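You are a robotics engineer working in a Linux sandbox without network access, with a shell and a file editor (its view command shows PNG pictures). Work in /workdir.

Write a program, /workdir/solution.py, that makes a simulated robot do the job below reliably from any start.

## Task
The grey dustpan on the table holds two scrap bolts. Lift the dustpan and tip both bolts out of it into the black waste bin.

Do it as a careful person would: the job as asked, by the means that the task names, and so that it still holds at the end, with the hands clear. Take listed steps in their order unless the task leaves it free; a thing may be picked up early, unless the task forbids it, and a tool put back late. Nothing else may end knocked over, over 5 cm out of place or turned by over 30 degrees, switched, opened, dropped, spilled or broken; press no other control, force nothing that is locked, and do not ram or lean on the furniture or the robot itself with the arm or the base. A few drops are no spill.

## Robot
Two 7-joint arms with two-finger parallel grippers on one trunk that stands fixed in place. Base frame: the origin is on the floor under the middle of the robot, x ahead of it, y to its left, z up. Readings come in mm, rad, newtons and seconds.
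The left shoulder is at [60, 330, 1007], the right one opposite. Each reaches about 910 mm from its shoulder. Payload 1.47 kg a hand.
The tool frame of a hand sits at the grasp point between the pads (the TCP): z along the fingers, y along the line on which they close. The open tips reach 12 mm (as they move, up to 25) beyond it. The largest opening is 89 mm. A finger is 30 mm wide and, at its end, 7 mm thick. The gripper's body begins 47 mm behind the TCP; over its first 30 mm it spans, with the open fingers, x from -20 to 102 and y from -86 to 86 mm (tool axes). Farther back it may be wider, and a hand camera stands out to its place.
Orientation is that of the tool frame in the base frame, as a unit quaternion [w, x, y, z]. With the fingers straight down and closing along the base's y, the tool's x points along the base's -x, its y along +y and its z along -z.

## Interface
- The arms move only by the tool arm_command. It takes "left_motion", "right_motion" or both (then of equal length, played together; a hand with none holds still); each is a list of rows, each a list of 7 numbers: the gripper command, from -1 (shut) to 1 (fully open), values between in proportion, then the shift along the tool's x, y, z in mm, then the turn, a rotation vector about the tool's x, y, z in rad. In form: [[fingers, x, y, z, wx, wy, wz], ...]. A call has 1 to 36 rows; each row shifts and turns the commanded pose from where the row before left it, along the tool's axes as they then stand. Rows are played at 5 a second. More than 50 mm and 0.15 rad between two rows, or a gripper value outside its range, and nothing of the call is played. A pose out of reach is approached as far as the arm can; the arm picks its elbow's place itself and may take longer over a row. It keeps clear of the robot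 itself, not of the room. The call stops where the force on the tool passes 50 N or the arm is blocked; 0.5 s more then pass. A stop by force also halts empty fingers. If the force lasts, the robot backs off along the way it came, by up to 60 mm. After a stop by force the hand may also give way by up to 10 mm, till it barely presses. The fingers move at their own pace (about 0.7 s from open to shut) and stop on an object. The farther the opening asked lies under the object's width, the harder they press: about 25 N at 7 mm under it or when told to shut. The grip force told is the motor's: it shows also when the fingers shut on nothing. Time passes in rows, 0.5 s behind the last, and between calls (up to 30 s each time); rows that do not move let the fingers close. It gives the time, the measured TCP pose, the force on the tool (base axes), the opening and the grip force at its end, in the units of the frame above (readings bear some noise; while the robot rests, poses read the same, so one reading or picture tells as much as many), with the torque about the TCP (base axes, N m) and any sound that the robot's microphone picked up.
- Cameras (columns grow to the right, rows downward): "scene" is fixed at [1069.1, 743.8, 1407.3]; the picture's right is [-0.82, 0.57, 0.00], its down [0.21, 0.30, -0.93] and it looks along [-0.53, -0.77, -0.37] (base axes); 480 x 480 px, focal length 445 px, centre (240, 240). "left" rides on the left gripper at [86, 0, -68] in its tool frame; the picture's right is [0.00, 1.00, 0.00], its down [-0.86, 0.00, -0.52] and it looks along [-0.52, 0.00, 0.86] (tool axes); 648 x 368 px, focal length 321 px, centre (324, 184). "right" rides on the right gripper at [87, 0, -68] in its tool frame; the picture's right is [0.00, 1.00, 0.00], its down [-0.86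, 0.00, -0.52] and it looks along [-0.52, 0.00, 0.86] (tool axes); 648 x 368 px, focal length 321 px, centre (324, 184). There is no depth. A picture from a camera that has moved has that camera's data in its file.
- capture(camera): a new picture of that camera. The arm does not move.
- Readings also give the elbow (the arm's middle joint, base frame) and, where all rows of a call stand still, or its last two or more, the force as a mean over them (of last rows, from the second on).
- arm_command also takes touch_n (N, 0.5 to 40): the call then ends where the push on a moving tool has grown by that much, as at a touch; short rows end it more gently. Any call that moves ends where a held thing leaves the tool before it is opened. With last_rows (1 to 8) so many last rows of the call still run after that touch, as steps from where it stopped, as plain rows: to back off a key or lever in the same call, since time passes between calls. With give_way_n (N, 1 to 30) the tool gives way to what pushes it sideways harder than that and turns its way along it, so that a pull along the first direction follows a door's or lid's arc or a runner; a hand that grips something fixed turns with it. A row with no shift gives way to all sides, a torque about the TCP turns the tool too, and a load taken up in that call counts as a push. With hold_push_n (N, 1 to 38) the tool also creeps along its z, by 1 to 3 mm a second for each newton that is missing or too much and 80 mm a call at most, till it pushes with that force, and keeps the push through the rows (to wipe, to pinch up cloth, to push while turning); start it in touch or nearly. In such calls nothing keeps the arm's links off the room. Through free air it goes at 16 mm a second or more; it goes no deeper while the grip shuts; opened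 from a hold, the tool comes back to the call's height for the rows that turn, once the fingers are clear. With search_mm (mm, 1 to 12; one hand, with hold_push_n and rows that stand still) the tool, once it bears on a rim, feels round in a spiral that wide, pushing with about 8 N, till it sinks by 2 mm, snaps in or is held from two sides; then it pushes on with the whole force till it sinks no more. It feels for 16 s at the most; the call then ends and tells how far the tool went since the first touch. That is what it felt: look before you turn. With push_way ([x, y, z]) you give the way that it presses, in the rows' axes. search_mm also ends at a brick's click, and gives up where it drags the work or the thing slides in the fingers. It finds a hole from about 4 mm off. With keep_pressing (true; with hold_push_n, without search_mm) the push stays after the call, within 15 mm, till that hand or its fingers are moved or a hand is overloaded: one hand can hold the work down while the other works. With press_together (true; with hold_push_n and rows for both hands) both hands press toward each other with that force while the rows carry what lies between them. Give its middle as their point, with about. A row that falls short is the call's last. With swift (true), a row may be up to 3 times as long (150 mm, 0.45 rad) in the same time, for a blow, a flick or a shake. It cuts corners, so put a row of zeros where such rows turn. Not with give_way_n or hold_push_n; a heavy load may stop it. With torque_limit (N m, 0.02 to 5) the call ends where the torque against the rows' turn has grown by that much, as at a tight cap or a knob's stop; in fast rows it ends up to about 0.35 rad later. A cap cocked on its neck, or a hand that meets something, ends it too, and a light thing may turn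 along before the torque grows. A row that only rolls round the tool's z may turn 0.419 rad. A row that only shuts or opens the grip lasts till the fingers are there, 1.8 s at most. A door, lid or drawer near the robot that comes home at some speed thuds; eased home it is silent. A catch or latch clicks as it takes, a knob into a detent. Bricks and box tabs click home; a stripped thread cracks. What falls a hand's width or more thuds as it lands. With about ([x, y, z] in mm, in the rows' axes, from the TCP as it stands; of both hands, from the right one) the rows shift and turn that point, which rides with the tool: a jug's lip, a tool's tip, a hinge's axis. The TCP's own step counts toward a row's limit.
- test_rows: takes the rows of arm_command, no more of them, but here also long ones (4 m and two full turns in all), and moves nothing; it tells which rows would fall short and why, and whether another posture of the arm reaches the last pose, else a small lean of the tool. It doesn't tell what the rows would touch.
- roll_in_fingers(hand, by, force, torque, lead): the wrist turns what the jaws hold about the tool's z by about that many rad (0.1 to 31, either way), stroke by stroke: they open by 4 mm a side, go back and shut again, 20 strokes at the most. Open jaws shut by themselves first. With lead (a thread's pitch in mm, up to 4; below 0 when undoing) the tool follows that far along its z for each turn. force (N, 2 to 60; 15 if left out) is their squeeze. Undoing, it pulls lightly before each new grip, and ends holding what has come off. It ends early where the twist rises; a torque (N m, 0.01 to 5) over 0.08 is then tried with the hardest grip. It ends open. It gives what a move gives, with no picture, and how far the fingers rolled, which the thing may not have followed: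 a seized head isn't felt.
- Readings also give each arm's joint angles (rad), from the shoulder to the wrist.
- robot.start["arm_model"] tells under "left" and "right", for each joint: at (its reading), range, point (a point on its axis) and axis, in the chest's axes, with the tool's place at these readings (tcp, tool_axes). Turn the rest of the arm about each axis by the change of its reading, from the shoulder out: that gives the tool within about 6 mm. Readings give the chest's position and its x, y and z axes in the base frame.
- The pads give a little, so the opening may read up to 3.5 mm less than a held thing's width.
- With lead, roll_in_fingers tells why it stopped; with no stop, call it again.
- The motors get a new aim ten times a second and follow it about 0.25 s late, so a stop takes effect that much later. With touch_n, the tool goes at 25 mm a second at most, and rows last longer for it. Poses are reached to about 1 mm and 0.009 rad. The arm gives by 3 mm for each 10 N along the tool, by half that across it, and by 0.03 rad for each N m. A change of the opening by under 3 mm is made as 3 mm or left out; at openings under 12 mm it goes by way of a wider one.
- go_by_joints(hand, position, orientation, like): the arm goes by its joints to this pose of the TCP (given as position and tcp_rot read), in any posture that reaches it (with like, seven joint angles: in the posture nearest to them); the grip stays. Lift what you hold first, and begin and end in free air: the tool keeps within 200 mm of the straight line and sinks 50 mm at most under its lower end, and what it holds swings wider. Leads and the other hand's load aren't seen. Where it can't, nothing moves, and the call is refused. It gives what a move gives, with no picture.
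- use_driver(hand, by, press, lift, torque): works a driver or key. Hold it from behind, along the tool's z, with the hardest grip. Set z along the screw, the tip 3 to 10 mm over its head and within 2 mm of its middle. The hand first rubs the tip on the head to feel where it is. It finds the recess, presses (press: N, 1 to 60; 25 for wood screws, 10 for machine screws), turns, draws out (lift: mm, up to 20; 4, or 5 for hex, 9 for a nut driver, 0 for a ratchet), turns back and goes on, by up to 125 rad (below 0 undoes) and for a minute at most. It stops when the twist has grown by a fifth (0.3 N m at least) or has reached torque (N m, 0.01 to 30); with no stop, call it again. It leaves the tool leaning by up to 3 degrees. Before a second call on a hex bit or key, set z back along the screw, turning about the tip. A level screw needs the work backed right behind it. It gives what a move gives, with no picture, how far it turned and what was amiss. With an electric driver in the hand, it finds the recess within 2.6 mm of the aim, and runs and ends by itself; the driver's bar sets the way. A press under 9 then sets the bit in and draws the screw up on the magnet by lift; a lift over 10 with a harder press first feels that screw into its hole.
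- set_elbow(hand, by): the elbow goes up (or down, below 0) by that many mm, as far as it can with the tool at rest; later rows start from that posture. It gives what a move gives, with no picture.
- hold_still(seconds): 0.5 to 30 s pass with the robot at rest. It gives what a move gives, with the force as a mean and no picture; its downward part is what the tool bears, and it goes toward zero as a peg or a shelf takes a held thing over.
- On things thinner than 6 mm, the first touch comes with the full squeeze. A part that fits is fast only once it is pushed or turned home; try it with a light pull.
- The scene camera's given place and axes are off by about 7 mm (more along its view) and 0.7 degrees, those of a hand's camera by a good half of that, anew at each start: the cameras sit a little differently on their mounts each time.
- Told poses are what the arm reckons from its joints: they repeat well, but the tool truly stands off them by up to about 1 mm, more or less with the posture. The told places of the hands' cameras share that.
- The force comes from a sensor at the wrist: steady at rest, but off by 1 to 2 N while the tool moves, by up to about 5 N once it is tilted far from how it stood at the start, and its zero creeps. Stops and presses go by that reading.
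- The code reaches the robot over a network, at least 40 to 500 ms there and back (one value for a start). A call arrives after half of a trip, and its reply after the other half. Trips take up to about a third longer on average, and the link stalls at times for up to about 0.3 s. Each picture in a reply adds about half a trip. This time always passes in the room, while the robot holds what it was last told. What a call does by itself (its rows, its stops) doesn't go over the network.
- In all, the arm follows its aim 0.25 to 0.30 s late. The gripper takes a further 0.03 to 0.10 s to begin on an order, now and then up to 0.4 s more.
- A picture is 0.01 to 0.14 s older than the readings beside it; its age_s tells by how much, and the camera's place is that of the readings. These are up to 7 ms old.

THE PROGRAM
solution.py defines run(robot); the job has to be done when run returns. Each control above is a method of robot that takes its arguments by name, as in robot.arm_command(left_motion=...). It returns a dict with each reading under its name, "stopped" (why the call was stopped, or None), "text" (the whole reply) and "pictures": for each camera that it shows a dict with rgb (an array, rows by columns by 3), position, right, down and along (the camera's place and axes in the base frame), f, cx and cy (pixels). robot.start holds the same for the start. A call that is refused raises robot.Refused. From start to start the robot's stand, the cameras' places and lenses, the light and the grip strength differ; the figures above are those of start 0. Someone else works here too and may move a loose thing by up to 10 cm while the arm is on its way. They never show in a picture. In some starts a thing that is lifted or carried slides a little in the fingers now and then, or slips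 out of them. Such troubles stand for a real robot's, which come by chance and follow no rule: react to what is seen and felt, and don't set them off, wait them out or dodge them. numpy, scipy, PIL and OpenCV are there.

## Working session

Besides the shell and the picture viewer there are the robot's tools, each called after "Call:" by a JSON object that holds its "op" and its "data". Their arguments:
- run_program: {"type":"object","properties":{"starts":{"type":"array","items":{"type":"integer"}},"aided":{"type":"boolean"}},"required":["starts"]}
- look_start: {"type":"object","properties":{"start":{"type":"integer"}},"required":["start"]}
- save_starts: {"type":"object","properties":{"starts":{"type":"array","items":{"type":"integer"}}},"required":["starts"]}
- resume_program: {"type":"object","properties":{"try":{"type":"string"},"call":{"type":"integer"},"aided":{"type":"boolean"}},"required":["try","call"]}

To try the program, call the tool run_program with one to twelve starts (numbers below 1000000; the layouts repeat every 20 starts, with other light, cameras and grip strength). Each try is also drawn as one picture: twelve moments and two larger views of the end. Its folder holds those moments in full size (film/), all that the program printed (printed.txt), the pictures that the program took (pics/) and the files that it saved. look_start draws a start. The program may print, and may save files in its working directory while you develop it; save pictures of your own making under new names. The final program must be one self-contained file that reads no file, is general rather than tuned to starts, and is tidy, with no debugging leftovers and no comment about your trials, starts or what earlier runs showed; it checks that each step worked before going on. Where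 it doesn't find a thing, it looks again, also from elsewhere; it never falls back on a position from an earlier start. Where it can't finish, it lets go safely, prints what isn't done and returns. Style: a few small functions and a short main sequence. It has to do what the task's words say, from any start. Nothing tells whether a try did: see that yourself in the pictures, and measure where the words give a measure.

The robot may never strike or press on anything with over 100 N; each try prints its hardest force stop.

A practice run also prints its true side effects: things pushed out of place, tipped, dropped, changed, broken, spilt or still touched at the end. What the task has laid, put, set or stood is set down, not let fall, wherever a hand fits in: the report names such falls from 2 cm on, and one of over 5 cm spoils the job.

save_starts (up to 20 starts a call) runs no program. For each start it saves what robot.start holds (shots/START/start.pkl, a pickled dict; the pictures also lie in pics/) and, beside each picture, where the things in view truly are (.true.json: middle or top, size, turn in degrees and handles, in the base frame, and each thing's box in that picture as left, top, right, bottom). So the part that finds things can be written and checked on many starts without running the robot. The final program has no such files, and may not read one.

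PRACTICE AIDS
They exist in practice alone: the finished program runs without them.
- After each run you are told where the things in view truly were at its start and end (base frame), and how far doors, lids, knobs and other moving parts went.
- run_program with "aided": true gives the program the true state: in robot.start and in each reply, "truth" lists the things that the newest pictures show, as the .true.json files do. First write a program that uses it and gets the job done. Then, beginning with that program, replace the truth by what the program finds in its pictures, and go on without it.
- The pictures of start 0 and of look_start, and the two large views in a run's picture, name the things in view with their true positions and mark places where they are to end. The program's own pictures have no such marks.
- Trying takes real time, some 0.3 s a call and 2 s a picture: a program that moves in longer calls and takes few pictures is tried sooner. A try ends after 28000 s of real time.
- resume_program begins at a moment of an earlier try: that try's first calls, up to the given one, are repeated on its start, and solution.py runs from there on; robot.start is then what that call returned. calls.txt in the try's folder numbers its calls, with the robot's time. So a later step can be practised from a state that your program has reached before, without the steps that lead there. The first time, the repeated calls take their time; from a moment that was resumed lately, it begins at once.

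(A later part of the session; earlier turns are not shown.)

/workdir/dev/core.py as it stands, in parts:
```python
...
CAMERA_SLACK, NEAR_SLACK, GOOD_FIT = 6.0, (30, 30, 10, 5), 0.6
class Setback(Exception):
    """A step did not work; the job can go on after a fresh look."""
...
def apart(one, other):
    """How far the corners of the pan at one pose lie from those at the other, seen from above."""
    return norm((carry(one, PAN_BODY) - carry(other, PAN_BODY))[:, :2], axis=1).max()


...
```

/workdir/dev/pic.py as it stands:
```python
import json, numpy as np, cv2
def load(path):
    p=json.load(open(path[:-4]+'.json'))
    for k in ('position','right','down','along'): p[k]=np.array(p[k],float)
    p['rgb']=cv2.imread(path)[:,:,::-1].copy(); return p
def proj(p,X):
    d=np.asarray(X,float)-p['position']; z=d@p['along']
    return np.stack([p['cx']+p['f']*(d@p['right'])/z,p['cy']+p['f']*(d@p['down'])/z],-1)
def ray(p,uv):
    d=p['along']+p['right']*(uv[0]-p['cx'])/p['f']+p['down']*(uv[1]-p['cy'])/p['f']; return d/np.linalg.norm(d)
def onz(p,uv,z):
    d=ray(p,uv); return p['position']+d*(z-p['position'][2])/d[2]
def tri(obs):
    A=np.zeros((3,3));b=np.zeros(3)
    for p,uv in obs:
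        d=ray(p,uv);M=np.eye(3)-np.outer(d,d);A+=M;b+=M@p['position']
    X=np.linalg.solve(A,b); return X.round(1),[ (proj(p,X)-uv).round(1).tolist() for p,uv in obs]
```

```bash
cd /workdir; ls; ls dev; wc -l dev/core.py dev/harness.py; cat dev/core.py
```

```text
dev
pics
runs
shots
solution.py
start0
view
base.py
bench.py
core.py
e1.py
e2.py
e3.py
e4.py
e5.py
e6.py
e7.py
e8.py
harness.py
mkpatch.py
mont.py
patches.pkl
pic.py
sum.py
t1.py
t10.py
t11.py
t12.py
t13.py
t2.py
t3.py
t4.py
t5.py
t6.py
t7.py
t8.py
t9.py
vis.py
  603 dev/core.py
   62 dev/harness.py
  665 total
"""Tips the bolts out of the dustpan into the waste bin and puts the dustpan back.

The right hand pinches the pan's side wall and pours over the lip; the left hand only watches.
Lengths are in mm, angles in degrees, and poses are 4 x 4 matrices.
"""
import cv2
import numpy as np
from numpy.linalg import inv, norm
from scipy.optimize import least_squares
from scipy.spatial.transform import Rotation

# The pan's frame: origin under the middle of the lip, x out of the mouth, z up.
PAN_HALF, PAN_DEPTH, WALL_TOP, WALL_KINK, LIP_STRIP = 122.5, 215.0, 50.0, 170.0, 45.0
PAN_MIDDLE = np.array([-PAN_DEPTH / 2, 0, 0])
PAN_BODY = np.array([[x, side * PAN_HALF, z] for side in (-1, 1) for x, z in
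                     ((0, 1), (-WALL_KINK, WALL_TOP), (-PAN_DEPTH, WALL_TOP), (-PAN_DEPTH, 1))])
HANDLE_ROOT, HANDLE_END, HANDLE_HALF = np.array([-235.0, 0, 45]), np.array([-325.0, 0, 54]), 11.0
PINCH = np.array([-145.0, -121, 34])  # the TCP on the right wall, its tips just over the pan's floor

# The bin's frame: origin under its middle.
BIN_RIM, BIN_FOOT, BIN_HEIGHT = 118.0, 92.0, 272.0
RING = np.array([[np.cos(a), np.sin(a), 0] for a in np.linspace(0, 2 * np.pi, 48, endpoint=False)])
BIN_BODY = np.vstack([RING * BIN_FOOT, RING * BIN_RIM + [0, 0, BIN_HEIGHT]])

BOLTS, ATTEMPTS = 2, 8
OPEN, AJAR, SHUT = 1.0, -0.1, -1.0
SHOULDER, UP = np.array([60.0, -330, 1007]), np.array([0.0, 0, 1])
AHEAD, HEIGHTS = np.array([700.0, 0, 0]), np.arange(680, 881, 50)  # where the search for things begins
VIEWPOINTS = np.array([(0, 0, 0), (-60, 200, 0), (-60, -200, 0), (100, 0, 0), (-100, -400, 0)])
CAMERA_SLACK, NEAR_SLACK, GOOD_FIT = 6.0, (30, 30, 10, 5), 0.6


class Setback(Exception):
    """A step did not work; the job can go on after a fresh look."""


class Stuck(Exception):
    """The job cannot go on."""


# ---------------------------------------------------------------- geometry

def frame(place=(0, 0, 0), yaw=0.0, pitch=0.0, roll=0.0):
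    """A pose; a positive pitch lowers the x axis."""
    pose = np.eye(4)
    pose[:3, :3] = Rotation.from_euler("ZYX", [yaw, pitch, roll], degrees=True).as_matrix()
    pose[:3, 3] = place
    return pose


def carry(pose, points):
    return np.asarray(points, float) @ pose[:3, :3].T + pose[:3, 3]


def raised(pose, height):
    return frame(UP * height) @ pose


def bearing(way):
    return np.degrees(np.arctan2(way[1], way[0]))


def apart(one, other):
    """How far the corners of the pan at one pose lie from those at the other, seen from above."""
    return norm((carry(one, PAN_BODY) - carry(other, PAN_BODY))[:, :2], axis=1).max()


def grid(*axes):
    return np.stack(np.meshgrid(*axes, indexing="ij"), -1).reshape(-1, len(axes)).astype(float)


def plane(x0, x1, y0, y1):
    """A table of points 1 mm apart, at the height of a lying bolt."""
    return grid(np.arange(x0, x1 + 1), np.arange(y0, y1 + 1), [9]).reshape(x1 - x0 + 1, -1, 3)


# ---------------------------------------------------------------- seeing

class View:
    """A picture with its camera, and maps of how colourless and how light each pixel is."""

    def __init__(self, picture):
        self.eye = np.asarray(picture["position"], float)
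        self.axes = np.array([picture[k] for k in ("right", "down", "along")], float)
        self.focal, self.centre = picture["f"], np.array([picture["cx"], picture["cy"]]) - 0.5
        rgb = cv2.GaussianBlur(np.asarray(picture["rgb"], np.float32), (0, 0), 0.8)
        self.light = np.log(rgb.mean(2) + 12)
        colour = np.log(rgb + 12) - self.light[..., None]
        some = colour[::4, ::4].reshape(-1, 3)
        neutral = np.array_split(some[np.argsort(some[:, 0] - some[:, 2])], 10)[1]  # wood and floor are warmer than grey things
        self.grey = np.clip(1.2 - np.ptp(colour - np.median(neutral, 0), axis=2) / 0.25, 0, 1)

    def project(self, points):
        local = (points - self.eye) @ self.axes.T
        return local[..., :2] / np.maximum(local[..., 2:], 1) * self.focal + self.centre

    def hide(self, points, margin):
        """Blanks what lies behind the convex body with these corners."""
        if ((points - self.eye) @ self.axes[2]).min() > 5:
            hull = cv2.convexHull(self.project(points).astype(np.int32))
            mask = cv2.fillConvexPoly(np.zeros(self.grey.shape, np.uint8), hull, 1)
            cv2.polylines(mask, [hull], True, 1, 2 * margin)
            self.grey[mask > 0] = self.light[mask > 0] = np.nan


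def sample(image, pixels):
    """The image's values at a table of pixels, NaN outside it."""
    return cv2.remap(image, pixels.astype(np.float32), None, cv2.INTER_LINEAR, borderValue=np.nan)


def steps(image, inside, outside):
    """For each row of pixel pairs: how surely the image is higher inside than outside, -1 to 1."""
    return np.nan_to_num(np.clip((sample(image, inside) - sample(image, outside)) / 0.6, -1, 1)).mean(-1)


def pan_likeness(view, places, yaw):
    """For many places of the pan's middle: is there a grey tray with a dark lip and a handle?"""
    def pixels(xs, ys, z):
        return view.project(places[:, None] + carry(frame(yaw=yaw), grid(xs, ys, [z]) - PAN_MIDDLE))

    across, lengthwise, handle = (-80, -40, 40, 80), (-80, -130, -180), (-265, -290, -315)
    lip, floor, front = pixels([-22], across, 2), pixels([-75], across, 2), pixels([25], across, 0)
    return (steps(view.light, floor, lip) + steps(view.light, front, lip) + steps(view.grey, lip, front)
            + 2 * steps(view.grey, pixels(lengthwise, (-95, 95), 15), pixels(lengthwise, (-152, 152), 15))
            + steps(view.grey, pixels([-185], across, 25), pixels([-250], across, 25))
            + steps(view.grey, pixels(handle, (0, 0), 50), pixels(handle, (-35, 35), 50)))


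def bin_likeness(view, places):
    """For many places of the bin: is there a dark, colourless cone on a lighter ground?"""
    toward = (view.eye - places) * [1, 1, 0]
    toward /= norm(toward, axis=1, keepdims=True) + 1e-6
    spots = [(a, share) for a in (-90, 90) for share in (0.05, 0.35, 0.65)]
    spots += [(a, 0) for a in (-45, 0, 45)] + [(a, 1) for a in range(0, 360, 45)]
    inside, outside = (view.project(np.stack(
        [places + carry(frame(yaw=a), toward) * (BIN_FOOT + share * (BIN_RIM - BIN_FOOT) + gap)
         + UP * share * BIN_HEIGHT for a, share in spots], 1)) for gap in (-22, 22))
    return steps(view.light, outside, inside) + steps(view.grey, inside, outside)


def outline(view, pose, corners):
    """The edges that bound a convex body in the picture, each with the body on its right."""
    order = cv2.convexHull(view.project(carry(pose, corners)).astype(np.float32), returnPoints=False)[:, 0]
    return zip(corners[order], corners[np.roll(order, -1)])


def pan_edges(view, pose):
    """Edges as (start, end, map): across each, its map falls from the right side to the left."""
    side = np.cross(HANDLE_END - HANDLE_ROOT, carry(inv(pose), view.eye) - HANDLE_ROOT)
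    side *= HANDLE_HALF / norm(side)
    return [(start, end, view.grey) for start, end in outline(view, pose, PAN_BODY)] + [
        (HANDLE_END + side, HANDLE_ROOT + side, view.grey), (HANDLE_ROOT - side, HANDLE_END - side, view.grey),
        (np.array([-LIP_STRIP, 100, 3]), np.array([-LIP_STRIP, -100, 3]), view.light)]


def bin_edges(view, pose):
    dark = 0.5 * view.grey - view.light
    return [(start, end, dark) for start, end in outline(view, pose, BIN_BODY)]


def match_edges(view, pose, edges, reach):
    """Gives points on the model's visible edges, their normals, and the picture's edge for each.

    Distances in the picture count in pixels, or in mm where the model is near."""
    points, normals, profiles = [], [], []
    offsets = np.arange(-reach - 2, reach + 3)
    for start, end, image in edges:
        count = max(1, int(norm(end - start) / 9))
        along = start + (end - start) * (np.arange(count)[:, None] + 0.5) / count
        way = np.diff(view.project(carry(pose, [start, end])), axis=0)[0]
        unit = np.maximum(1, view.focal / norm(carry(pose, along) - view.eye, axis=1, keepdims=True))
        points.append(along)
        normals.append(unit * [way[1], -way[0]] / (norm(way) + 1e-9))
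        profiles.append(sample(image, view.project(carry(pose, along))[:, None] + offsets[:, None] * normals[-1][:, None]))
    points, normals, profiles = np.vstack(points), np.vstack(normals), np.vstack(profiles)
    fall = (profiles[:, :-4] + profiles[:, 1:-3] - profiles[:, 3:-1] - profiles[:, 4:]) / 2
    seen = ~np.isnan(fall[:, reach])
    points, normals, fall, offsets = points[seen], normals[seen], np.nan_to_num(fall[seen]), offsets[2:-2]
    best = np.argmax(fall * (1 - 0.5 * (offsets / reach) ** 2), axis=1)
    top = fall[np.arange(len(best)), best, None]
    peak = np.clip(fall - 0.6 * top, 0, None) * (abs(offsets - offsets[best, None]) < 3)
    shift = np.where(top[:, 0] > 0.2, peak @ offsets / (peak.sum(1) + 1e-9), np.nan)
    return points, normals / (normals ** 2).sum(1, keepdims=True), view.project(carry(pose, points)) + shift[:, None] * normals


def fit(views, pose, edges_of, slack):
    """Moves a model till its edges lie on the pictures' edges; slack is how far x, y, z and yaw may be off.

    Each camera may stand a little off its told place. Gives the pose and the share of visible edges that agree."""
    def moved(change):
        return pose @ frame(change[:3] * slack[:3], change[3] * slack[3])

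    def as_seen(change):
        return [frame(offset * CAMERA_SLACK) @ moved(change) for offset in change[4:].reshape(-1, 3)]

    def misses(change):
        return np.nan_to_num(np.concatenate([((view.project(carry(now, points)) - pixels) * normals).sum(1) for
                                             view, now, (points, normals, pixels) in zip(views, as_seen(change), matches)]), nan=99)

    def cost(change):
        miss = misses(change) / reach * 4
        return np.append(np.sign(miss) * np.sqrt(np.log1p(miss ** 2)), change)

    change = np.zeros(4 + 3 * len(views))
    for reach in (24, 15, 9, 5, 4):
        matches = [match_edges(view, now, edges_of(view, now), reach) for view, now in zip(views, as_seen(change))]
        change = least_squares(cost, change, method="lm", max_nfev=80).x
    rest = abs(misses(change))
    return moved(change), (rest < 2.5).sum() / max(len(rest), 25)


def search_pan(views, heights):
    """The best fit of the pan anywhere in front of the robot at about these heights, and its quality."""
    places, yaws = grid(np.arange(300, 1001, 25), np.arange(-600, 701, 25), heights), np.arange(-180, 180, 12)
    scores = np.array([sum(pan_likeness(view, places, yaw) for view in views) for yaw in yaws])
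    fits = []
    for _ in range(4):
        turn, spot = np.unravel_index(scores.argmax(), scores.shape)
        fits.append(fit(views, frame(places[spot], yaws[turn]) @ frame(-PAN_MIDDLE), pan_edges, (30, 30, 30, 10)))
        scores[:, norm(places - places[spot], axis=1) < 40] = -np.inf
    return max(fits, key=lambda found: found[1])


def search_bin(views, middle, span):
    """The best fit of the bin on the table within span of middle, and its quality."""
    places = middle + grid(np.arange(-span, span + 1, 15), np.arange(-span, span + 1, 15), [0])
    best = places[np.argmax(sum(bin_likeness(view, places) for view in views))]
    return fit(views, frame(best), bin_edges, (30, 30, 0, 0))


def find_bolts(view, pose, spots, on_floor, least):
    """Which spots (a 1 mm grid in the frame of pose) hold a bar that is lighter than both its sides by least."""
    def turned(points, angle):
        return np.moveaxis(carry(frame(yaw=angle), points)[..., :2], -1, 0)

    def strip(angle, aside, width):
        along, across = turned(plane(-27, 27, -27, 27), angle)
        kernel = (abs(along) < 22) * np.exp(-((across - aside) / width) ** 2)
        return cv2.filter2D(patch, -1, kernel / kernel.sum())

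    patch = sample(view.light, view.project(carry(pose, spots)))
    patch = np.nan_to_num(patch, nan=np.nanmedian(patch))
    ground = cv2.morphologyEx(patch, cv2.MORPH_OPEN, np.ones((21, 21)))
    found, angles = [], np.arange(0, 180, 10)
    while len(found) < BOLTS:
        scores = np.array([strip(a, 0, 3) - np.maximum(strip(a, 8, 1.5), strip(a, -8, 1.5)) for a in angles]) * on_floor
        turn, row, column = np.unravel_index(scores.argmax(), scores.shape)
        if scores.max() < least:
            break
        found.append(spots[row, column])
        along, across = turned(spots - found[-1], angles[turn])
        patch = np.where((abs(along) < 42) & (abs(across) < 11), ground, patch)
    return found


def bolts_in_pan(view, pan):
    spots = plane(-230, -25, -135, 135)
    on_floor = (abs(spots[..., 0] + 120) < 65) & (abs(spots[..., 1] + 12) < 98)
    return find_bolts(view, fit([view], pan, pan_edges, NEAR_SLACK)[0], spots, on_floor, 0.07)


def bolts_in_bin(view, waste_bin):
    spots = plane(-130, 130, -130, 130)
    return find_bolts(view, waste_bin, spots, norm(spots, axis=-1) < BIN_FOOT + 10, 0.22)


def measure_slide(before, after, pan):
    """How the pan has moved in the fingers between two pictures of that hand's camera, as a pose in its own frame.

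    The ribs and the teeth of the first picture, where the pan stood at this pose, are sought in the second."""
    marks = np.vstack([grid(np.arange(-200, -135, 4), np.arange(-105, -5), [3]),
                       grid(np.arange(-215, -198), np.arange(-112, -35), [WALL_TOP - 1])])
    old, new = (np.tanh((cv2.GaussianBlur(view.light, (0, 0), 1.5) - cv2.GaussianBlur(view.light, (0, 0), 6)) / 0.04)
                for view in (before, after))
    pattern = sample(old, before.project(carry(pan, marks))[None])[0]
    strong = np.flatnonzero(abs(pattern) > 0.4)[::3]
    pivot, shift, pitch = np.array([-185, 0, 20]), np.array([0, 0, -8]), 4
    for along, down, turn in ((12, 15, 8), (3, 4, 6), (1, 1.5, 3)):
        shifts = shift + grid(np.linspace(-along, along, 9), [0], np.linspace(-down, down, 11))
        pitches = pitch + np.linspace(-turn, turn, 7)
        scores = np.array([np.nan_to_num(sample(new, before.project(carry(
            pan, carry(frame(pivot, pitch=p), marks[strong] - pivot) + shifts[:, None])))) @ pattern[strong] for p in pitches])
        row, column = np.unravel_index(scores.argmax(), scores.shape)
        pitch, shift = pitches[row], shifts[column]
    return frame(pivot + shift, pitch=pitch) @ frame(-pivot), scores.max() / (pattern[strong] ** 2).sum()


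# ---------------------------------------------------------------- moving

WATCH = frame((450, 600, 1300), -70, -78, 180)  # the left tool, out of the right arm's way and facing the table
REST = frame((450, -250, 1250), 10, -42, 180)  # the right tool, clear of everything


class Arms:
    """The robot with its latest readings, and the hold that the right hand has on the pan, if any."""

    def __init__(self, robot):
        self.robot, self.readings, self.fingers = robot, robot.start, OPEN
        self.hold = None

    def tool(self, hand="right"):
        pose = frame(self.readings[hand + "_position"])
        pose[:3, :3] = Rotation.from_quat(np.roll(self.readings[hand + "_tcp_rot"], -1)).as_matrix()
        return pose

    def rows(self, poses, step, turn, hand="right"):
        """Rows that lead the tool through these poses in straight lines."""
        rows, now = [], self.tool(hand)
        for pose in poses:
            change = inv(now) @ pose
            spin = Rotation.from_matrix(change[:3, :3]).as_rotvec()
            count = int(np.ceil(max(norm(change[:3, 3]) / step, norm(spin) / turn, 1)))
            for done in range(count):
                shift = Rotation.from_rotvec(-spin * done / count).apply(change[:3, 3] / count)
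                rows.append([self.fingers, *shift.tolist(), *(spin / count).tolist()])
            now = pose
        return rows

    def reaches(self, poses):
        return "every row is in reach" in self.robot.test_rows(right_motion=self.rows(poses, 4000, 2))["text"]

    def move(self, poses, hand="right", step=48, rest=0, **options):
        """Moves through the poses; tells whether it ended early at a touch that was asked for."""
        rows = self.rows(poses, step, 0.145, hand) + [[self.fingers, 0, 0, 0, 0, 0, 0]] * rest
        for first in range(0, len(rows), 36):
            self.readings = self.robot.arm_command(**{hand + "_motion": rows[first:first + 36]}, **options)
            stopped = self.readings["stopped"] or ""
            if self.hold and ("left the tool" in stopped or self.readings["right_grip_width"] < 1):
                self.hold = None
                raise Setback("the pan slipped out of the fingers")
            if "as much as was asked" in stopped:
                return True
            if stopped:
                raise Setback(stopped)
        return False

    def set_fingers(self, fingers):
        self.fingers = fingers
        self.move([], rest=3)

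    def picture(self, camera):
        return View(self.robot.capture(camera=camera)["pictures"][camera])

    def look(self, camera):
        """A new view, with the robot's own parts and what it holds blanked."""
        view = self.picture(camera)
        if camera != "scene":
            gap = self.readings[camera + "_grip_width"]
            for side, thick, end in ((-1, 14, 25), (1, 14, 25), (-1, 40, -8), (1, 40, -8)):
                finger = grid((-15, 15), (side * gap / 2, side * (gap / 2 + thick)), (-40, end - gap / 9))
                view.hide(carry(self.tool(camera), finger), 9)
        if camera != "right":
            wrist = carry(self.tool(), grid((-60, 60), (-60, 60), (-300, -150)))
            view.hide(np.vstack([wrist, self.readings["right_elbow"] + grid(*[(-60, 60)] * 3)]), 3)
            view.hide(np.vstack([wrist, carry(self.tool(), grid((-25, 105), (-70, 70), (-90, -20)))]), 3)
        if self.hold:
            pan = self.hold.pan()
            view.hide(carry(pan, PAN_BODY), 6)
            view.hide(carry(pan, [HANDLE_ROOT, HANDLE_END]), 12)
        return view


class Hold:
    """The right hand's hold on the pan: grip is the tool's pose in the pan's frame."""

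    def __init__(self, arms, grip):
        self.arms, self.grip, self.first_grip = arms, grip, grip
        self.taken_from, self.first_view = arms.tool() @ inv(grip), arms.picture("right")

    def pan(self):
        return self.arms.tool() @ inv(self.grip)

    def height(self):
        """How far the hand has risen since it took the pan."""
        return self.arms.tool()[2, 3] - carry(self.taken_from, PINCH)[2]

    def bring(self, pan_poses, **options):
        return self.arms.move([pose @ self.grip for pose in pan_poses], **options)

    def check(self):
        """Corrects the grip for any slide in the fingers, and tells how far the pan has sunk in them."""
        slide, match = measure_slide(self.first_view, self.arms.picture("right"), self.taken_from)
        if match < 0.35:
            return np.inf
        self.grip = inv(slide) @ self.first_grip
        return self.grip[2, 3] - self.first_grip[2, 3]


# ---------------------------------------------------------------- steps of the job

class Table:
    """What is known of the things on the table, and of how far the job has come."""

    def __init__(self, pan, waste_bin):
        self.pan, self.bin = pan, waste_bin
        self.in_pan, self.in_bin = [], []
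        self.home, self.tipped = None, False

    def emptied(self):
        return self.home is not None and (len(self.in_bin) == BOLTS or self.tipped and not self.in_pan)

    def pan_is_back(self):
        return apart(self.pan, self.home) < 40


def overlook(spot):
    """A pose of the right tool, higher than the bin, from which its camera looks down on this spot of the table."""
    return frame(spot, bearing(spot - SHOULDER), -42, 180) @ frame((160, 0, -340))


def inspect(arms, name, search, spot, middle=(0, 0, 0)):
    """Looks for a thing over this spot, and from other places till it is found. Gives its pose and the close view."""
    def look_at(point):
        arms.move([overlook(point)])
        views = [arms.look("right"), arms.look("left")]
        return *search(views), views[0]

    arms.fingers = OPEN
    for point in spot + VIEWPOINTS:
        pose, quality, view = look_at(point)
        if quality > GOOD_FIT and norm(carry(pose, middle) - point) > 50:
            pose, quality, view = look_at(carry(pose, middle))
        if quality > GOOD_FIT:
            return pose, view
    raise Stuck(f"the {name} is not to be seen standing on the table")


def survey(arms):
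    """Parks the left hand where it sees the table, and gets a first idea of where the pan and the bin are."""
    arms.move([WATCH], "left")
    views = [arms.look("right"), arms.look("left")]
    pan, quality = search_pan(views, HEIGHTS)
    if quality < GOOD_FIT:
        pan, _ = inspect(arms, "dustpan", lambda seen: search_pan(seen, HEIGHTS), AHEAD + UP * HEIGHTS[-1], PAN_MIDDLE)
    middle = AHEAD + UP * pan[2, 3]
    waste_bin, quality = search_bin(views, middle, 450)
    return Table(pan, waste_bin if quality > GOOD_FIT else frame(middle))


def inspect_pan(arms, table):
    spot = carry(table.pan, PAN_MIDDLE)
    table.pan, view = inspect(arms, "dustpan", lambda seen: search_pan(seen, [table.bin[2, 3]]), spot, PAN_MIDDLE)
    table.in_pan = bolts_in_pan(view, table.pan)


def inspect_bin(arms, table):
    spot = table.bin[:3, 3]
    table.bin, view = inspect(arms, "waste bin", lambda seen: search_bin(seen, spot, 450), spot)
    table.in_bin = bolts_in_bin(view, table.bin)


def bin_has_moved(arms, table):
    """Checks the bin's place from afar, while the right hand is busy, and takes note of a new one."""
    seen, quality = search_bin([arms.look("left"), arms.look("scene")], table.bin[:3, 3], 135)
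    if quality < 0.4:
        raise Setback("the bin is no longer where it was seen")
    moved = norm(seen - table.bin) > 30
    if moved:
        table.bin = seen
    return moved


def choose_grip(arms, table):
    """A grip on the pan's wall that the arm reaches with its wrist clear of the bin."""
    for lean in (45, 35, 55, 20, 5):
        grip = frame(PINCH, 180, -lean, 180)
        wrist = carry(inv(table.bin) @ table.pan @ grip, grid([0], [0], (-80, -170, -260)))
        clear = norm(wrist[:, :2], axis=1).min() > BIN_RIM + 85
        if clear and arms.reaches([raised(table.pan, 80) @ grip, table.pan @ grip]):
            return grip
    raise Stuck("the dustpan lies where the hand cannot take it")


def take_pan(arms, table):
    """Comes down over the pan's wall, feels for its floor and shuts the fingers."""
    grip = choose_grip(arms, table)
    arms.fingers = AJAR
    arms.move([overlook(carry(table.pan, PAN_MIDDLE)), raised(table.pan, 80) @ grip])
    pan, quality = fit([arms.look("right")], table.pan, pan_edges, NEAR_SLACK)
    if quality < GOOD_FIT or apart(pan, table.pan) > 25:
        raise Setback("the pan is no longer where it was seen")
    touched = arms.move([raised(pan, 65) @ grip, raised(pan, -20) @ grip], step=4, touch_n=3)
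    if not touched or arms.tool()[2, 3] > carry(pan, PINCH)[2] + 20:
        raise Setback("the fingers did not feel the pan's floor")
    arms.move([raised(arms.tool(), 2.5)])
    arms.set_fingers(SHUT)
    if not 1 < arms.readings["right_grip_width"] < 6:
        raise Setback("the fingers did not shut on the pan's wall")
    arms.hold = Hold(arms, grip)
    if table.home is None:
        table.home = arms.hold.taken_from
        table.bin[2, 3] = table.home[2, 3]  # the table's height as felt


def clear_of_bin(pan, waste_bin):
    """The pan over this place, higher than the things around it and out from under the bin's rim."""
    axis = carry(inv(pan), waste_bin[:3, 3]) * [1, 1, 0]
    away = np.clip(axis, (-PAN_DEPTH, -PAN_HALF, 0), (0, PAN_HALF, 0)) - axis
    return pan @ frame(away / (norm(away) + 1e-6) * max(0, BIN_RIM + 40 - norm(away)) + UP * 75, pitch=-2)


def lift(hold, table, *onward):
    """Raises the pan a little, makes sure that it has come along, and carries it on."""
    hold.bring([raised(hold.taken_from, 18)], step=9)
    if hold.check() > 6:
        raise Setback("the pan did not come up with the fingers")
    hold.bring([clear_of_bin(hold.taken_from, table.bin), *onward])


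def plan_pour(arms, table):
    """Poses of the pan that the arm reaches: one before the bin, then those that tip it upright about its lip.

    The bolts roll away from the fingers if the pan sags, so the aim lies between them and the far wall."""
    aim = (min([bolt[1] for bolt in table.in_pan] + [-30]) + PAN_HALF - 25) / 2
    straight = bearing(table.bin[:3, 3] - carry(arms.hold.taken_from, PAN_MIDDLE + [0, aim, 0]))
    stages = [(BIN_RIM + 40, 42, -5), (25, 42, 4)] + [(25, 35, pitch) for pitch in range(12, 93, 8)]
    for turn in (0, -12, 12, -25, 25, -40):
        rim = raised(table.bin, BIN_HEIGHT) @ frame(yaw=straight + turn)
        path = [rim @ frame((-back, -aim, height), pitch=pitch) for back, height, pitch in stages]
        if arms.reaches([pose @ arms.hold.grip for pose in path]):
            return path
    raise Setback("the arm cannot tip the pan over the bin from this hold")


def pour(arms, table):
    """Lifts the pan to the bin, makes sure of the hold and of the bin's place, and tips it."""
    bin_has_moved(arms, table)
    path = plan_pour(arms, table)
    lift(arms.hold, table, path[0])
    if arms.hold.check() > 14:
        raise Setback("the pan has slid too far in the fingers")
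    if bin_has_moved(arms, table):
        path = plan_pour(arms, table)
    arms.hold.bring(path[1:], rest=1)
    table.tipped = True


def way_from_bin(pan, waste_bin):
    """Poses that level the pan about its lip while they draw it back from over the bin; none if it is not there."""
    if norm((pan - waste_bin)[:2, 3]) > BIN_RIM + 10:
        return []
    level = frame(pan[:3, 3] + UP * 10, bearing(pan[:3, 1]) - 90)
    pitch = np.degrees(np.arctan2(-pan[2, 0], pan[2, 2]))
    return [level @ frame((-140 * share, 0, 0), pitch=pitch * (1 - share)) for share in np.linspace(0, 1, 13)[1:]]


def put_down(hold, table):
    """Lowers the pan, level, till it rests: at its home, or right where it is if it has hardly left the table."""
    way = [raised(hold.pan(), -45)]
    if hold.height() > 25:
        hold.bring(way_from_bin(hold.pan(), table.bin) + [clear_of_bin(table.home, table.bin), raised(table.home, 50)])
        hold.check()
        way = [raised(table.home, 12), raised(table.home, -20)]
    if not hold.bring(way, step=5, touch_n=3) or hold.pan()[2, 3] > table.home[2, 3] + 12:
        raise Setback("the pan did not come to rest on the table")


def let_go(arms, table):
    """Puts the pan down if it is held, opens the fingers and takes them up out of it."""
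    for _ in range(3):
        try:
            if arms.hold:
                put_down(arms.hold, table)
            break
        except Setback as why:
            print("Setback:", why)
    arms.hold = None
    arms.set_fingers(AJAR)
    arms.move([raised(arms.tool(), 80)])


def attempt(arms, table):
    """Takes the pan, empties it if that is still to do, and puts it back; whatever happens, the hand ends free."""
    try:
        take_pan(arms, table)
        if table.emptied():
            lift(arms.hold, table)
        else:
            pour(arms, table)
    except Setback as why:
        print("Setback:", why)
    finally:
        let_go(arms, table)


def run(robot):
    arms = Arms(robot)
    try:
        table = survey(arms)
        for attempts_left in range(ATTEMPTS, -1, -1):
            inspect_pan(arms, table)
            inspect_bin(arms, table)
            if table.emptied() and table.pan_is_back() or not attempts_left:
                break
            attempt(arms, table)
        arms.move([REST])
        if len(table.in_bin) < BOLTS:
            raise Stuck(f"only {len(table.in_bin)} of the {BOLTS} bolts can be seen in the bin")
        if not table.pan_is_back():
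            raise Stuck("the bolts are in the bin, but the dustpan is not back in its place")
        print("Done: both bolts are in the bin, and the dustpan is back in its place.")
    except (Stuck, Setback, robot.Refused) as why:
        print("Not done:", why)
```

```bash
cd /workdir; cat dev/harness.py; cat dev/sum.py; cat dev/bench.py
```

```text
# ======== dev harness
import pickle as _pk, time as _time
_L = {}
def _log(*a):
    import re; print(re.sub(r'np.float\d+\(([^)]*)\)', r'\1', ' '.join(map(str, a))), file=_L['f'], flush=True)
def _d(T): return [round(float(v)) for v in T[:3, 3]], round(float(bearing(T[:3, 0])), 1)
def _truth(name): return [t for t in _L['truth'] if t['name'] == name]
def _true_pan():
    t = _L['last'].get('dustpan')
    return frame([*t['centre'][:2], 770], t['yaw']) @ frame((171.5, 0, 0)) if t else np.eye(4)
def _true_bin():
    t = _L['last'].get('waste bin')
    return frame([*t['centre'][:2], 770]) if t else np.eye(4)
class _Robot:
    def __init__(s, robot): s.robot, s.start, s.Refused = robot, robot.start, robot.Refused
    def __getattr__(s, name):
        def call(**kw):
            if name == 'arm_command' and INJECT: kw = INJECT(s, kw)
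            r = getattr(s.robot, name)(**kw)
            _L['truth'] = r.get('truth', []); _L['last'].update({t['name']: t for t in _L['truth']})
            if name == 'arm_command':
                p = _L['last'].get('dustpan', {}); _L['r'] = r
                _log('   mv', r['t'], len(list(kw.values())[0]), [round(v) for v in r['right_position']], 'w', r['right_grip_width'], 'Fz', r['right_force'][2], 'pan', p.get('centre'), p.get('yaw'), p.get('tilt'),
                     'bin', _d(_true_bin())[0][:2], [[round(v) for v in t['centre']] for t in _truth('bolt')], r.get('heard', ''), (r['stopped'] or '')[:75], 'OUT-OF-REACH' * ('out of reach' in r['text']))
            if name == 'test_rows' and 'every row' not in r['text']: _log('   test', r['text'][:150])
            if name == 'capture':
                _L['caps'].append(dict(camera=kw['camera'], truth=_L['truth'], stack=list(_L['stack']), r={k: v for k, v in _L['r'].items() if k != 'pictures'}))
                _pk.dump(_L['caps'], open('caps.pkl', 'wb'))
            return r
        return call
def _wrap(name, show, owner=None):
    f = getattr(owner, name) if owner else globals()[name]
    def g(*a, **k):
        t = _time.process_time(); _L['stack'].append(name)
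        try: r = f(*a, **k)
        except (Setback, Stuck) as e:
            _log(name, 'RAISED', e); raise
        finally: _L['stack'].pop()
        if show: _log(name, show(r, *a), f'{_time.process_time() - t:.2f}s')
        return r
    setattr(owner, name, g) if owner else globals().__setitem__(name, g)
_wrap('search_pan', lambda r, *a: ('err', _d(inv(_true_pan()) @ r[0]), 'q', round(r[1], 2)))
_wrap('search_bin', lambda r, *a: ('err', _d(inv(_true_bin()) @ r[0])[0], 'q', round(r[1], 2), 'span', a[2]))
_wrap('bolts_in_pan', lambda r, v, pan: ([b[:2].tolist() for b in r], 'true', [carry(inv(pan), t['centre']).round().tolist() for t in _truth('bolt')]))
_wrap('bolts_in_bin', lambda r, v, pan: ([b[:2].tolist() for b in r], 'true', [carry(inv(pan), t['centre']).round().tolist() for t in _truth('bolt')]))
_wrap('measure_slide', lambda r, *a: ('pinch', (carry(r[0], PINCH) - PINCH).round(1).tolist(), 'pitch', round(np.degrees(np.arcsin(-r[0][2, 0])), 1), 'match', round(r[1], 2)))
_wrap('choose_grip', lambda r, *a: round(np.degrees(np.arcsin(r[2, 0]))))
_wrap('take_pan', lambda r, arms, *a: ('err', _d(inv(_true_pan()) @ arms.hold.taken_from)))
_wrap('plan_pour', lambda r, *a: _d(r[1]))
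for _n in ('survey', 'inspect_bin', 'inspect_pan', 'bin_has_moved', 'pour', 'lift', 'put_down', 'let_go'): _wrap(_n, None)
_fit = fit
def fit(views, pose, edges_of, slack):
    r = _fit(views, pose, edges_of, slack)
    if _L['stack'][-1] == 'take_pan': _log('near fit err', _d(inv(_true_pan()) @ r[0]), 'q', round(r[1], 2))
    return r
INJECT = None
_run = run
def run(robot):
    _L.update(f=open('log.txt', 'w'), truth=[], last={}, caps=[], stack=[], r=robot.start)
    _run(_Robot(robot))
import sys,re,glob,ast,numpy as np
for d in sorted(sum([glob.glob(f'runs/{a}*') for a in sys.argv[1:]],[])):
    L=open(d+'/log.txt').read().splitlines()
    def vals(k): return [ast.literal_eval(re.search(r'\((.*)\)',l).group(0)) for l in L if l.startswith(k) and 'RAISED' not in l]
    bb=vals('bolts_in_bin'); inb=sum(np.hypot(*b[:2])<100 and b[2]<60 for b in bb[-1][2]) if bb else -1
    sp=vals('search_pan'); sb=vals('search_bin'); ms=vals('measure_slide'); tp=vals('take_pan')
    near=[float(l.split()[-1]) for l in L if l.startswith('near fit')]
    print(d[5:],'IN',inb,'seen',len(bb[-1][0]),'| pan z',[v[1][0][2] for v in sp[:2]],'q',min(v[3] for v in sp),'near',min(near,default=0),'take',[v[1][0][:2] for v in tp],'| bin err',max(round(np.hypot(*v[1][:2])) for v in sb),'q',min(v[3] for v in sb),'| sunk',[round(-v[1][2]) for v in ms],'m',min(v[5] for v in ms),'OOR'*any('OUT-OF' in l for l in L),[l[:60] for l in L if 'RAISED' in l and not l.startswith('pour')])
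import sys,glob,pickle,time; sys.path.insert(0,'dev')
from core import *
import core
from pic import load
class Fake:
    def __init__(s,pic,r): s.pic,s.start=pic,r
    def capture(s,camera): return {'pictures':{camera:s.pic}}
def caps(run):
    C=pickle.load(open(run+'/caps.pkl','rb')); fs=[f for f in sorted(glob.glob(run+'/pics/*.png')) if '/000_' not in f]
    assert len(C)==len(fs),(run,len(C),len(fs))
    last={}
    for c,f in zip(C,fs):
        assert c['camera'] in f
        c['file']=f; last.update({t['name']:t for t in c['truth']})
        t=last.get('dustpan'); c['pan']=frame([*t['centre'][:2],770],t['yaw'])@frame((171.5,0,0)) if t else None
        t=last.get('waste bin'); c['bin']=frame([*t['centre'][:2],770]) if t else None
        c['bolts']=[t['centre'] for t in c['truth'] if t['name']=='bolt']
    return C
def view(c): return Arms(Fake(load(c['file']),c['r'])).look(c['camera'])
def d(T): return [round(float(v)) for v in T[:3,3]],round(float(bearing(T[:3,0])),1)
def overlay(c,v,poses,edges_of,grey=False):
    im=load(c['file'])['rgb'][:,:,::-1].copy()
    if grey: im=np.repeat((np.nan_to_num(v.grey)*255).astype(np.uint8)[...,None],3,2)
    im[np.isnan(v.grey),0]=200
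    for T,col in zip(poses,((0,255,0),(0,0,255))):
        for a,b,_ in edges_of(v,T):
            p,q=v.project(carry(T,[a,b])); cv2.line(im,tuple((p*16).astype(int)),tuple((q*16).astype(int)),col,1,cv2.LINE_AA,4)
    return im
def mosaic(tiles,cols,scale=1):
    h=max(t.shape[0] for t in tiles); w=max(t.shape[1] for t in tiles); M=np.zeros((h*((len(tiles)+cols-1)//cols),w*cols,3),np.uint8)
    for k,t in enumerate(tiles): M[h*(k//cols):h*(k//cols)+t.shape[0],w*(k%cols):w*(k%cols)+t.shape[1]]=t
    cv2.imwrite('view/m.png',cv2.resize(M,None,fx=scale,fy=scale,interpolation=cv2.INTER_AREA))
```

```bash
cd /workdir; python - <<'E'
s=open('dev/core.py').read()
s=s.replace("    if quality < 0.4:\n        raise Setback(\"the bin is no longer","    if quality < GOOD_FIT:\n        raise Setback(\"the bin is no longer")
s=s.replace("        return apart(self.pan, self.home) < 40","        return self.home is None or apart(self.pan, self.home) < 40")
open('dev/core.py','w').write(s)
E
cat dev/core.py dev/harness.py > solution.py; python -c "import ast;ast.parse(open('solution.py').read())"; ls runs | tail -5
```

```text
012_start119
012_start120
012_start121
012_start122
012_start123
```

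Call:
{"op": "run_program", "data": {"starts": [124,125,126,127,101,117], "aided": true}}

```text
start 124: the program ran to its end; ended at 57 s after 40 calls; force stops 0; side effects: none; picture: runs/013_start124/film.png
truly, at the start (base frame, mm): dustpan middle [690.0, 258.0, 802.0], turned -90.0 degrees; waste bin middle [755.0, -186.0, 906.0], turned -90.0 degrees; bolt middle [720.0, 220.0, 782.0], turned -90.0 degrees; bolt middle [660.0, 220.0, 782.0], turned -90.0 degrees
truly, at the end (base frame, mm): dustpan middle [689.0, 257.0, 802.0], turned -90.0 degrees; waste bin middle [756.0, -187.0, 906.0], turned -90.0 degrees; bolt middle [807.0, -213.0, 780.0], turned -83.0 degrees; bolt middle [838.0, -189.0, 783.0], turned -90.0 degrees
Setback: the pan did not come to rest on the table
Setback: the pan did not come to rest on the table
Setback: the pan did not come to rest on the table
Done: both bolts are in the bin, and the dustpan is back in its place.

start 125: the program ran to its end; ended at 59 s after 38 calls; force stops 0; side effects: none; picture: runs/013_start125/film.png
truly, at the start (base frame, mm): dustpan middle [690.0, 208.0, 802.0], turned -90.0 degrees; waste bin middle [755.0, -236.0, 906.0], turned -90.0 degrees; bolt middle [720.0, 170.0, 782.0], turned -90.0 degrees; bolt middle [660.0, 170.0, 782.0], turned -90.0 degrees
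truly, at the end (base frame, mm): dustpan middle [686.0, 207.0, 802.0], turned -90.0 degrees; waste bin middle [755.0, -236.0, 906.0], turned -90.0 degrees; bolt middle [799.0, -300.0, 783.0], turned 32.0 degrees
Done: both bolts are in the bin, and the dustpan is back in its place.

start 126: the program ran to its end; ended at 65 s after 38 calls; force stops 0; side effects: none; picture: runs/013_start126/film.png
truly, at the start (base frame, mm): dustpan middle [640.0, 258.0, 802.0], turned -90.0 degrees; waste bin middle [705.0, -186.0, 906.0], turned -90.0 degrees; bolt middle [670.0, 220.0, 782.0], turned -90.0 degrees; bolt middle [610.0, 220.0, 782.0], turned -90.0 degrees
truly, at the end (base frame, mm): dustpan middle [636.0, 257.0, 802.0], turned -90.0 degrees; waste bin middle [705.0, -186.0, 906.0], turned -90.0 degrees; bolt middle [782.0, -164.0, 783.0], turned -69.0 degrees; bolt middle [724.0, -155.0, 783.0], turned 173.0 degrees
Done: both bolts are in the bin, and the dustpan is back in its place.

start 127: the program ran to its end; ended at 79 s after 59 calls; force stops 0; side effects: none; picture: runs/013_start127/film.png
truly, at the start (base frame, mm): dustpan middle [690.0, 258.0, 802.0], turned -90.0 degrees; waste bin middle [755.0, -186.0, 906.0], turned -90.0 degrees; bolt middle [720.0, 220.0, 782.0], turned -90.0 degrees; bolt middle [660.0, 220.0, 782.0], turned -90.0 degrees
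truly, at the end (base frame, mm): dustpan middle [686.0, 257.0, 802.0], turned -89.0 degrees; waste bin middle [757.0, -185.0, 906.0], turned -90.0 degrees
Setback: the pan did not come up with the fingers
Done: both bolts are in the bin, and the dustpan is back in its place.

start 101: the program ran to its end; ended at 62 s after 38 calls; force stops 0; side effects: none; picture: runs/013_start101/film.png
truly, at the start (base frame, mm): dustpan middle [690.0, 258.0, 802.0], turned -90.0 degrees; waste bin middle [755.0, -186.0, 906.0], turned -90.0 degrees; bolt middle [720.0, 220.0, 782.0], turned -90.0 degrees; bolt middle [660.0, 220.0, 782.0], turned -90.0 degrees
truly, at the end (base frame, mm): dustpan middle [686.0, 258.0, 802.0], turned -89.0 degrees; waste bin middle [757.0, -190.0, 906.0], turned -89.0 degrees; bolt middle [781.0, -179.0, 780.0], turned -113.0 degrees
Done: both bolts are in the bin, and the dustpan is back in its place.

start 117: the program ran to its end; ended at 85 s after 59 calls; force stops 0; side effects: none; picture: runs/013_start117/film.png
truly, at the start (base frame, mm): dustpan middle [690.0, 208.0, 802.0], turned -90.0 degrees; waste bin middle [755.0, -236.0, 906.0], turned -90.0 degrees; bolt middle [720.0, 170.0, 782.0], turned -90.0 degrees; bolt middle [660.0, 170.0, 782.0], turned -90.0 degrees
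truly, at the end (base frame, mm): dustpan middle [687.0, 207.0, 802.0], turned -90.0 degrees; waste bin middle [755.0, -237.0, 906.0], turned -90.0 degrees; bolt middle [823.0, -251.0, 780.0], turned -139.0 degrees
Setback: the pan slipped out of the fingers
Done: both bolts are in the bin, and the dustpan is back in its place.
```

```bash
cd /workdir; python dev/sum.py 013; cut -c1-260 runs/013_start124/log.txt
```

```text
013_start101 IN 2 seen 2 | pan z [-2, 5] q 0.93 near 0.86 take [[-7, -1]] | bin err 12 q 0.85 | sunk [1, 11, 20] m 0.63  []
013_start117 IN 2 seen 2 | pan z [2, 7] q 0.91 near 0.89 take [[-8, 0], [-8, -1]] | bin err 9 q 0.87 | sunk [2, 1, 5, 8] m 0.66  ['lift RAISED the pan slipped out of the fingers']
013_start124 IN 2 seen 2 | pan z [1, 3] q 0.92 near 0.83 take [[-4, 1]] | bin err 10 q 0.83 | sunk [1, 1, 1] m 0.82  ['put_down RAISED the pan did not come to rest on the table', 'put_down RAISED the pan did not come to rest on the table', 'put_down RAISED the pan did not come to rest on the table']
013_start125 IN 2 seen 2 | pan z [-2, 3] q 0.9 near 0.83 take [[-3, 1]] | bin err 9 q 0.85 | sunk [2, 1, 2] m 0.83  []
013_start126 IN 2 seen 2 | pan z [-5, -1] q 0.95 near 0.85 take [[-5, -1]] | bin err 5 q 0.9 | sunk [1, 1, 2] m 0.73  []
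013_start127 IN 2 seen 2 | pan z [-3, -1] q 0.91 near 0.92 take [[6, 1], [5, -1]] | bin err 14 q 0.85 | sunk [20, 0, 0, 0] m 0.83  ['lift RAISED the pan did not come up with the fingers']
   mv 4.0 16 [304, -101, 1301] w 88.9 Fz 0.0 pan [690.0, 258.0, 802.0] -90.0 0 bin [755, -186] [[720, 220, 782], [660, 220, 782]]   
search_pan ('err', ([2, -2, 1], 0.5), 'q', 0.97) 1.72s
search_bin ('err', [-2, -3, 1], 'q', 0.93, 'span', 450) 0.09s
   mv 10.3 18 [603, 123, 1132] w 88.9 Fz 1.0 pan [690.0, 258.0, 802.0] -90.0 0 bin [755, -186] [[720, 220, 782], [660, 220, 782]]   
search_pan ('err', ([2, -1, 3], 0.4), 'q', 0.92) 0.82s
bolts_in_pan ([[-140.0, -30.0]], 'true', [[-135.0, 32.0, 9.0], [-136.0, -28.0, 9.0]]) 0.43s
   mv 14.1 8 [647, -211, 1130] w 88.9 Fz -0.1 pan [690.0, 258.0, 802.0] -90.0 0 bin [755, -186] [[720, 220, 782], [660, 220, 782]]   
search_bin ('err', [0, -2, 1], 'q', 0.94, 'span', 450) 0.08s
bolts_in_bin ([], 'true', [[-35.0, 408.0, 11.0], [-95.0, 408.0, 11.0]]) 0.11s
choose_grip 45 0.00s
   mv 18.4 15 [567, 229, 888] w 40.2 Fz -0.4 pan [690.0, 258.0, 802.0] -90.0 0 bin [755, -186] [[720, 220, 782], [660, 220, 782]]   
near fit err ([-3, -1, 0], 0.1) q 0.83
   mv 24.2 27 [568, 235, 801] w 40.6 Fz 0.2 pan [690.0, 258.0, 802.0] -90.0 0 bin [755, -186] [[720, 220, 782], [660, 220, 782]]  stopped in row 25 (right hand): the force on the tool changed by as much as 
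   mv 25.0 1 [568, 235, 803] w 40.2 Fz -0.1 pan [690.0, 258.0, 802.0] -90.0 0 bin [755, -186] [[720, 220, 782], [660, 220, 782]]   
   mv 26.6 3 [568, 235, 803] w 2.7 Fz 0.2 pan [689.0, 258.0, 802.0] -90.0 0 bin [755, -186] [[719, 220, 782], [659, 220, 782]]   
take_pan ('err', ([-4, 1, -1], 0.3)) 0.10s
search_bin ('err', [1, 10, -1], 'q', 0.83, 'span', 135) 0.08s
plan_pour ([719, -166, 1083], -85.4) 0.00s
   mv 28.5 2 [568, 234, 822] w 3.1 Fz -3.1 pan [688.0, 258.0, 818.0] -89.0 1 bin [755, -186] [[719, 221, 798], [659, 220, 799]]   
measure_slide ('pinch', [-0.5, 0.0, -0.9], 'pitch', -0.0, 'match', 0.95) 0.07s
   mv 31.0 8 [574, 103, 1105] w 3.1 Fz -3.2 pan [692.0, 135.0, 1101.0] -85.0 5 bin [755, -186] [[726, 98, 1085], [666, 94, 1085]]   
measure_slide ('pinch', [-0.5, 0.0, -0.9], 'pitch', -0.0, 'match', 0.82) 0.06s
search_bin ('err', [3, 10, -1], 'q', 0.84, 'span', 135) 0.08s
   mv 36.0 15 [603, -214, 1220] w 3.1 Fz -2.7 pan [724.0, -204.0, 1243.0] 100.0 92 bin [756, -187] [[807, -213, 780], [838, -189, 783]] thud, thud, thud  
   mv 40.5 19 [564, 235, 856] w 3.1 Fz -2.1 pan [684.0, 259.0, 852.0] -89.0 1 bin [756, -187] [[807, -213, 780], [838, -189, 783]]   
measure_slide ('pinch', [-0.3, -0.0, -1.4], 'pitch', 0.7, 'match', 0.86) 0.07s
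   mv 42.9 15 [568, 234, 824] w 2.7 Fz -0.6 pan [689.0, 257.0, 802.0] -90.0 0 bin [756, -187] [[807, -213, 780], [838, -189, 783]]  stopped in row 8 (right hand): the force on the tool changed by as much as  
put_down RAISED the pan did not come to rest on the table
   mv 44.0 10 [568, 234, 824] w 2.7 Fz 0.5 pan [689.0, 257.0, 802.0] -90.0 0 bin [756, -187] [[807, -213, 780], [838, -189, 783]]  stopped in row 2 (right hand): the force on the tool changed by as much as  
put_down RAISED the pan did not come to rest on the table
   mv 45.1 10 [568, 234, 824] w 2.7 Fz 0.3 pan [689.0, 257.0, 802.0] -90.0 0 bin [756, -187] [[807, -213, 780], [838, -189, 783]]  stopped in row 3 (right hand): the force on the tool changed by as much as  
put_down RAISED the pan did not come to rest on the table
   mv 47.5 3 [568, 233, 824] w 40.2 Fz 0.1 pan [689.0, 257.0, 802.0] -90.0 0 bin [756, -187] [[807, -213, 780], [838, -189, 783]]   
   mv 48.6 2 [568, 232, 904] w 40.2 Fz -0.2 pan [689.0, 257.0, 802.0] -90.0 0 bin [756, -187] [[807, -213, 780], [838, -189, 783]]   
   mv 50.6 7 [606, 122, 1132] w 88.5 Fz 0.2 pan [689.0, 257.0, 802.0] -90.0 0 bin [756, -187] [[807, -213, 780], [838, -189, 783]]   
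search_pan ('err', ([2, 0, 3], 0.8), 'q', 0.93) 0.78s
bolts_in_pan ([], 'true', [[298.0, 114.0, 7.0], [275.0, 146.0, 10.0]]) 0.22s
   mv 54.0 7 [648, -209, 1129] w 88.5 Fz 0.1 pan [689.0, 257.0, 802.0] -90.0 0 bin [756, -187] [[807, -213, 780], [838, -189, 783]]   
search_bin ('err', [-1, -2, -1], 'q', 0.94, 'span', 450) 0.10s
bolts_in_bin ([[84.0, -9.0], [55.0, -31.0]], 'true', [[52.0, -24.0, 11.0], [83.0, 0.0, 14.0]]) 0.27s
   mv 57.0 5 [451, -248, 1249] w 88.5 Fz 0.2 pan [689.0, 257.0, 802.0] -90.0 0 bin [756, -187] [[807, -213, 780], [838, -189, 783]]   
```

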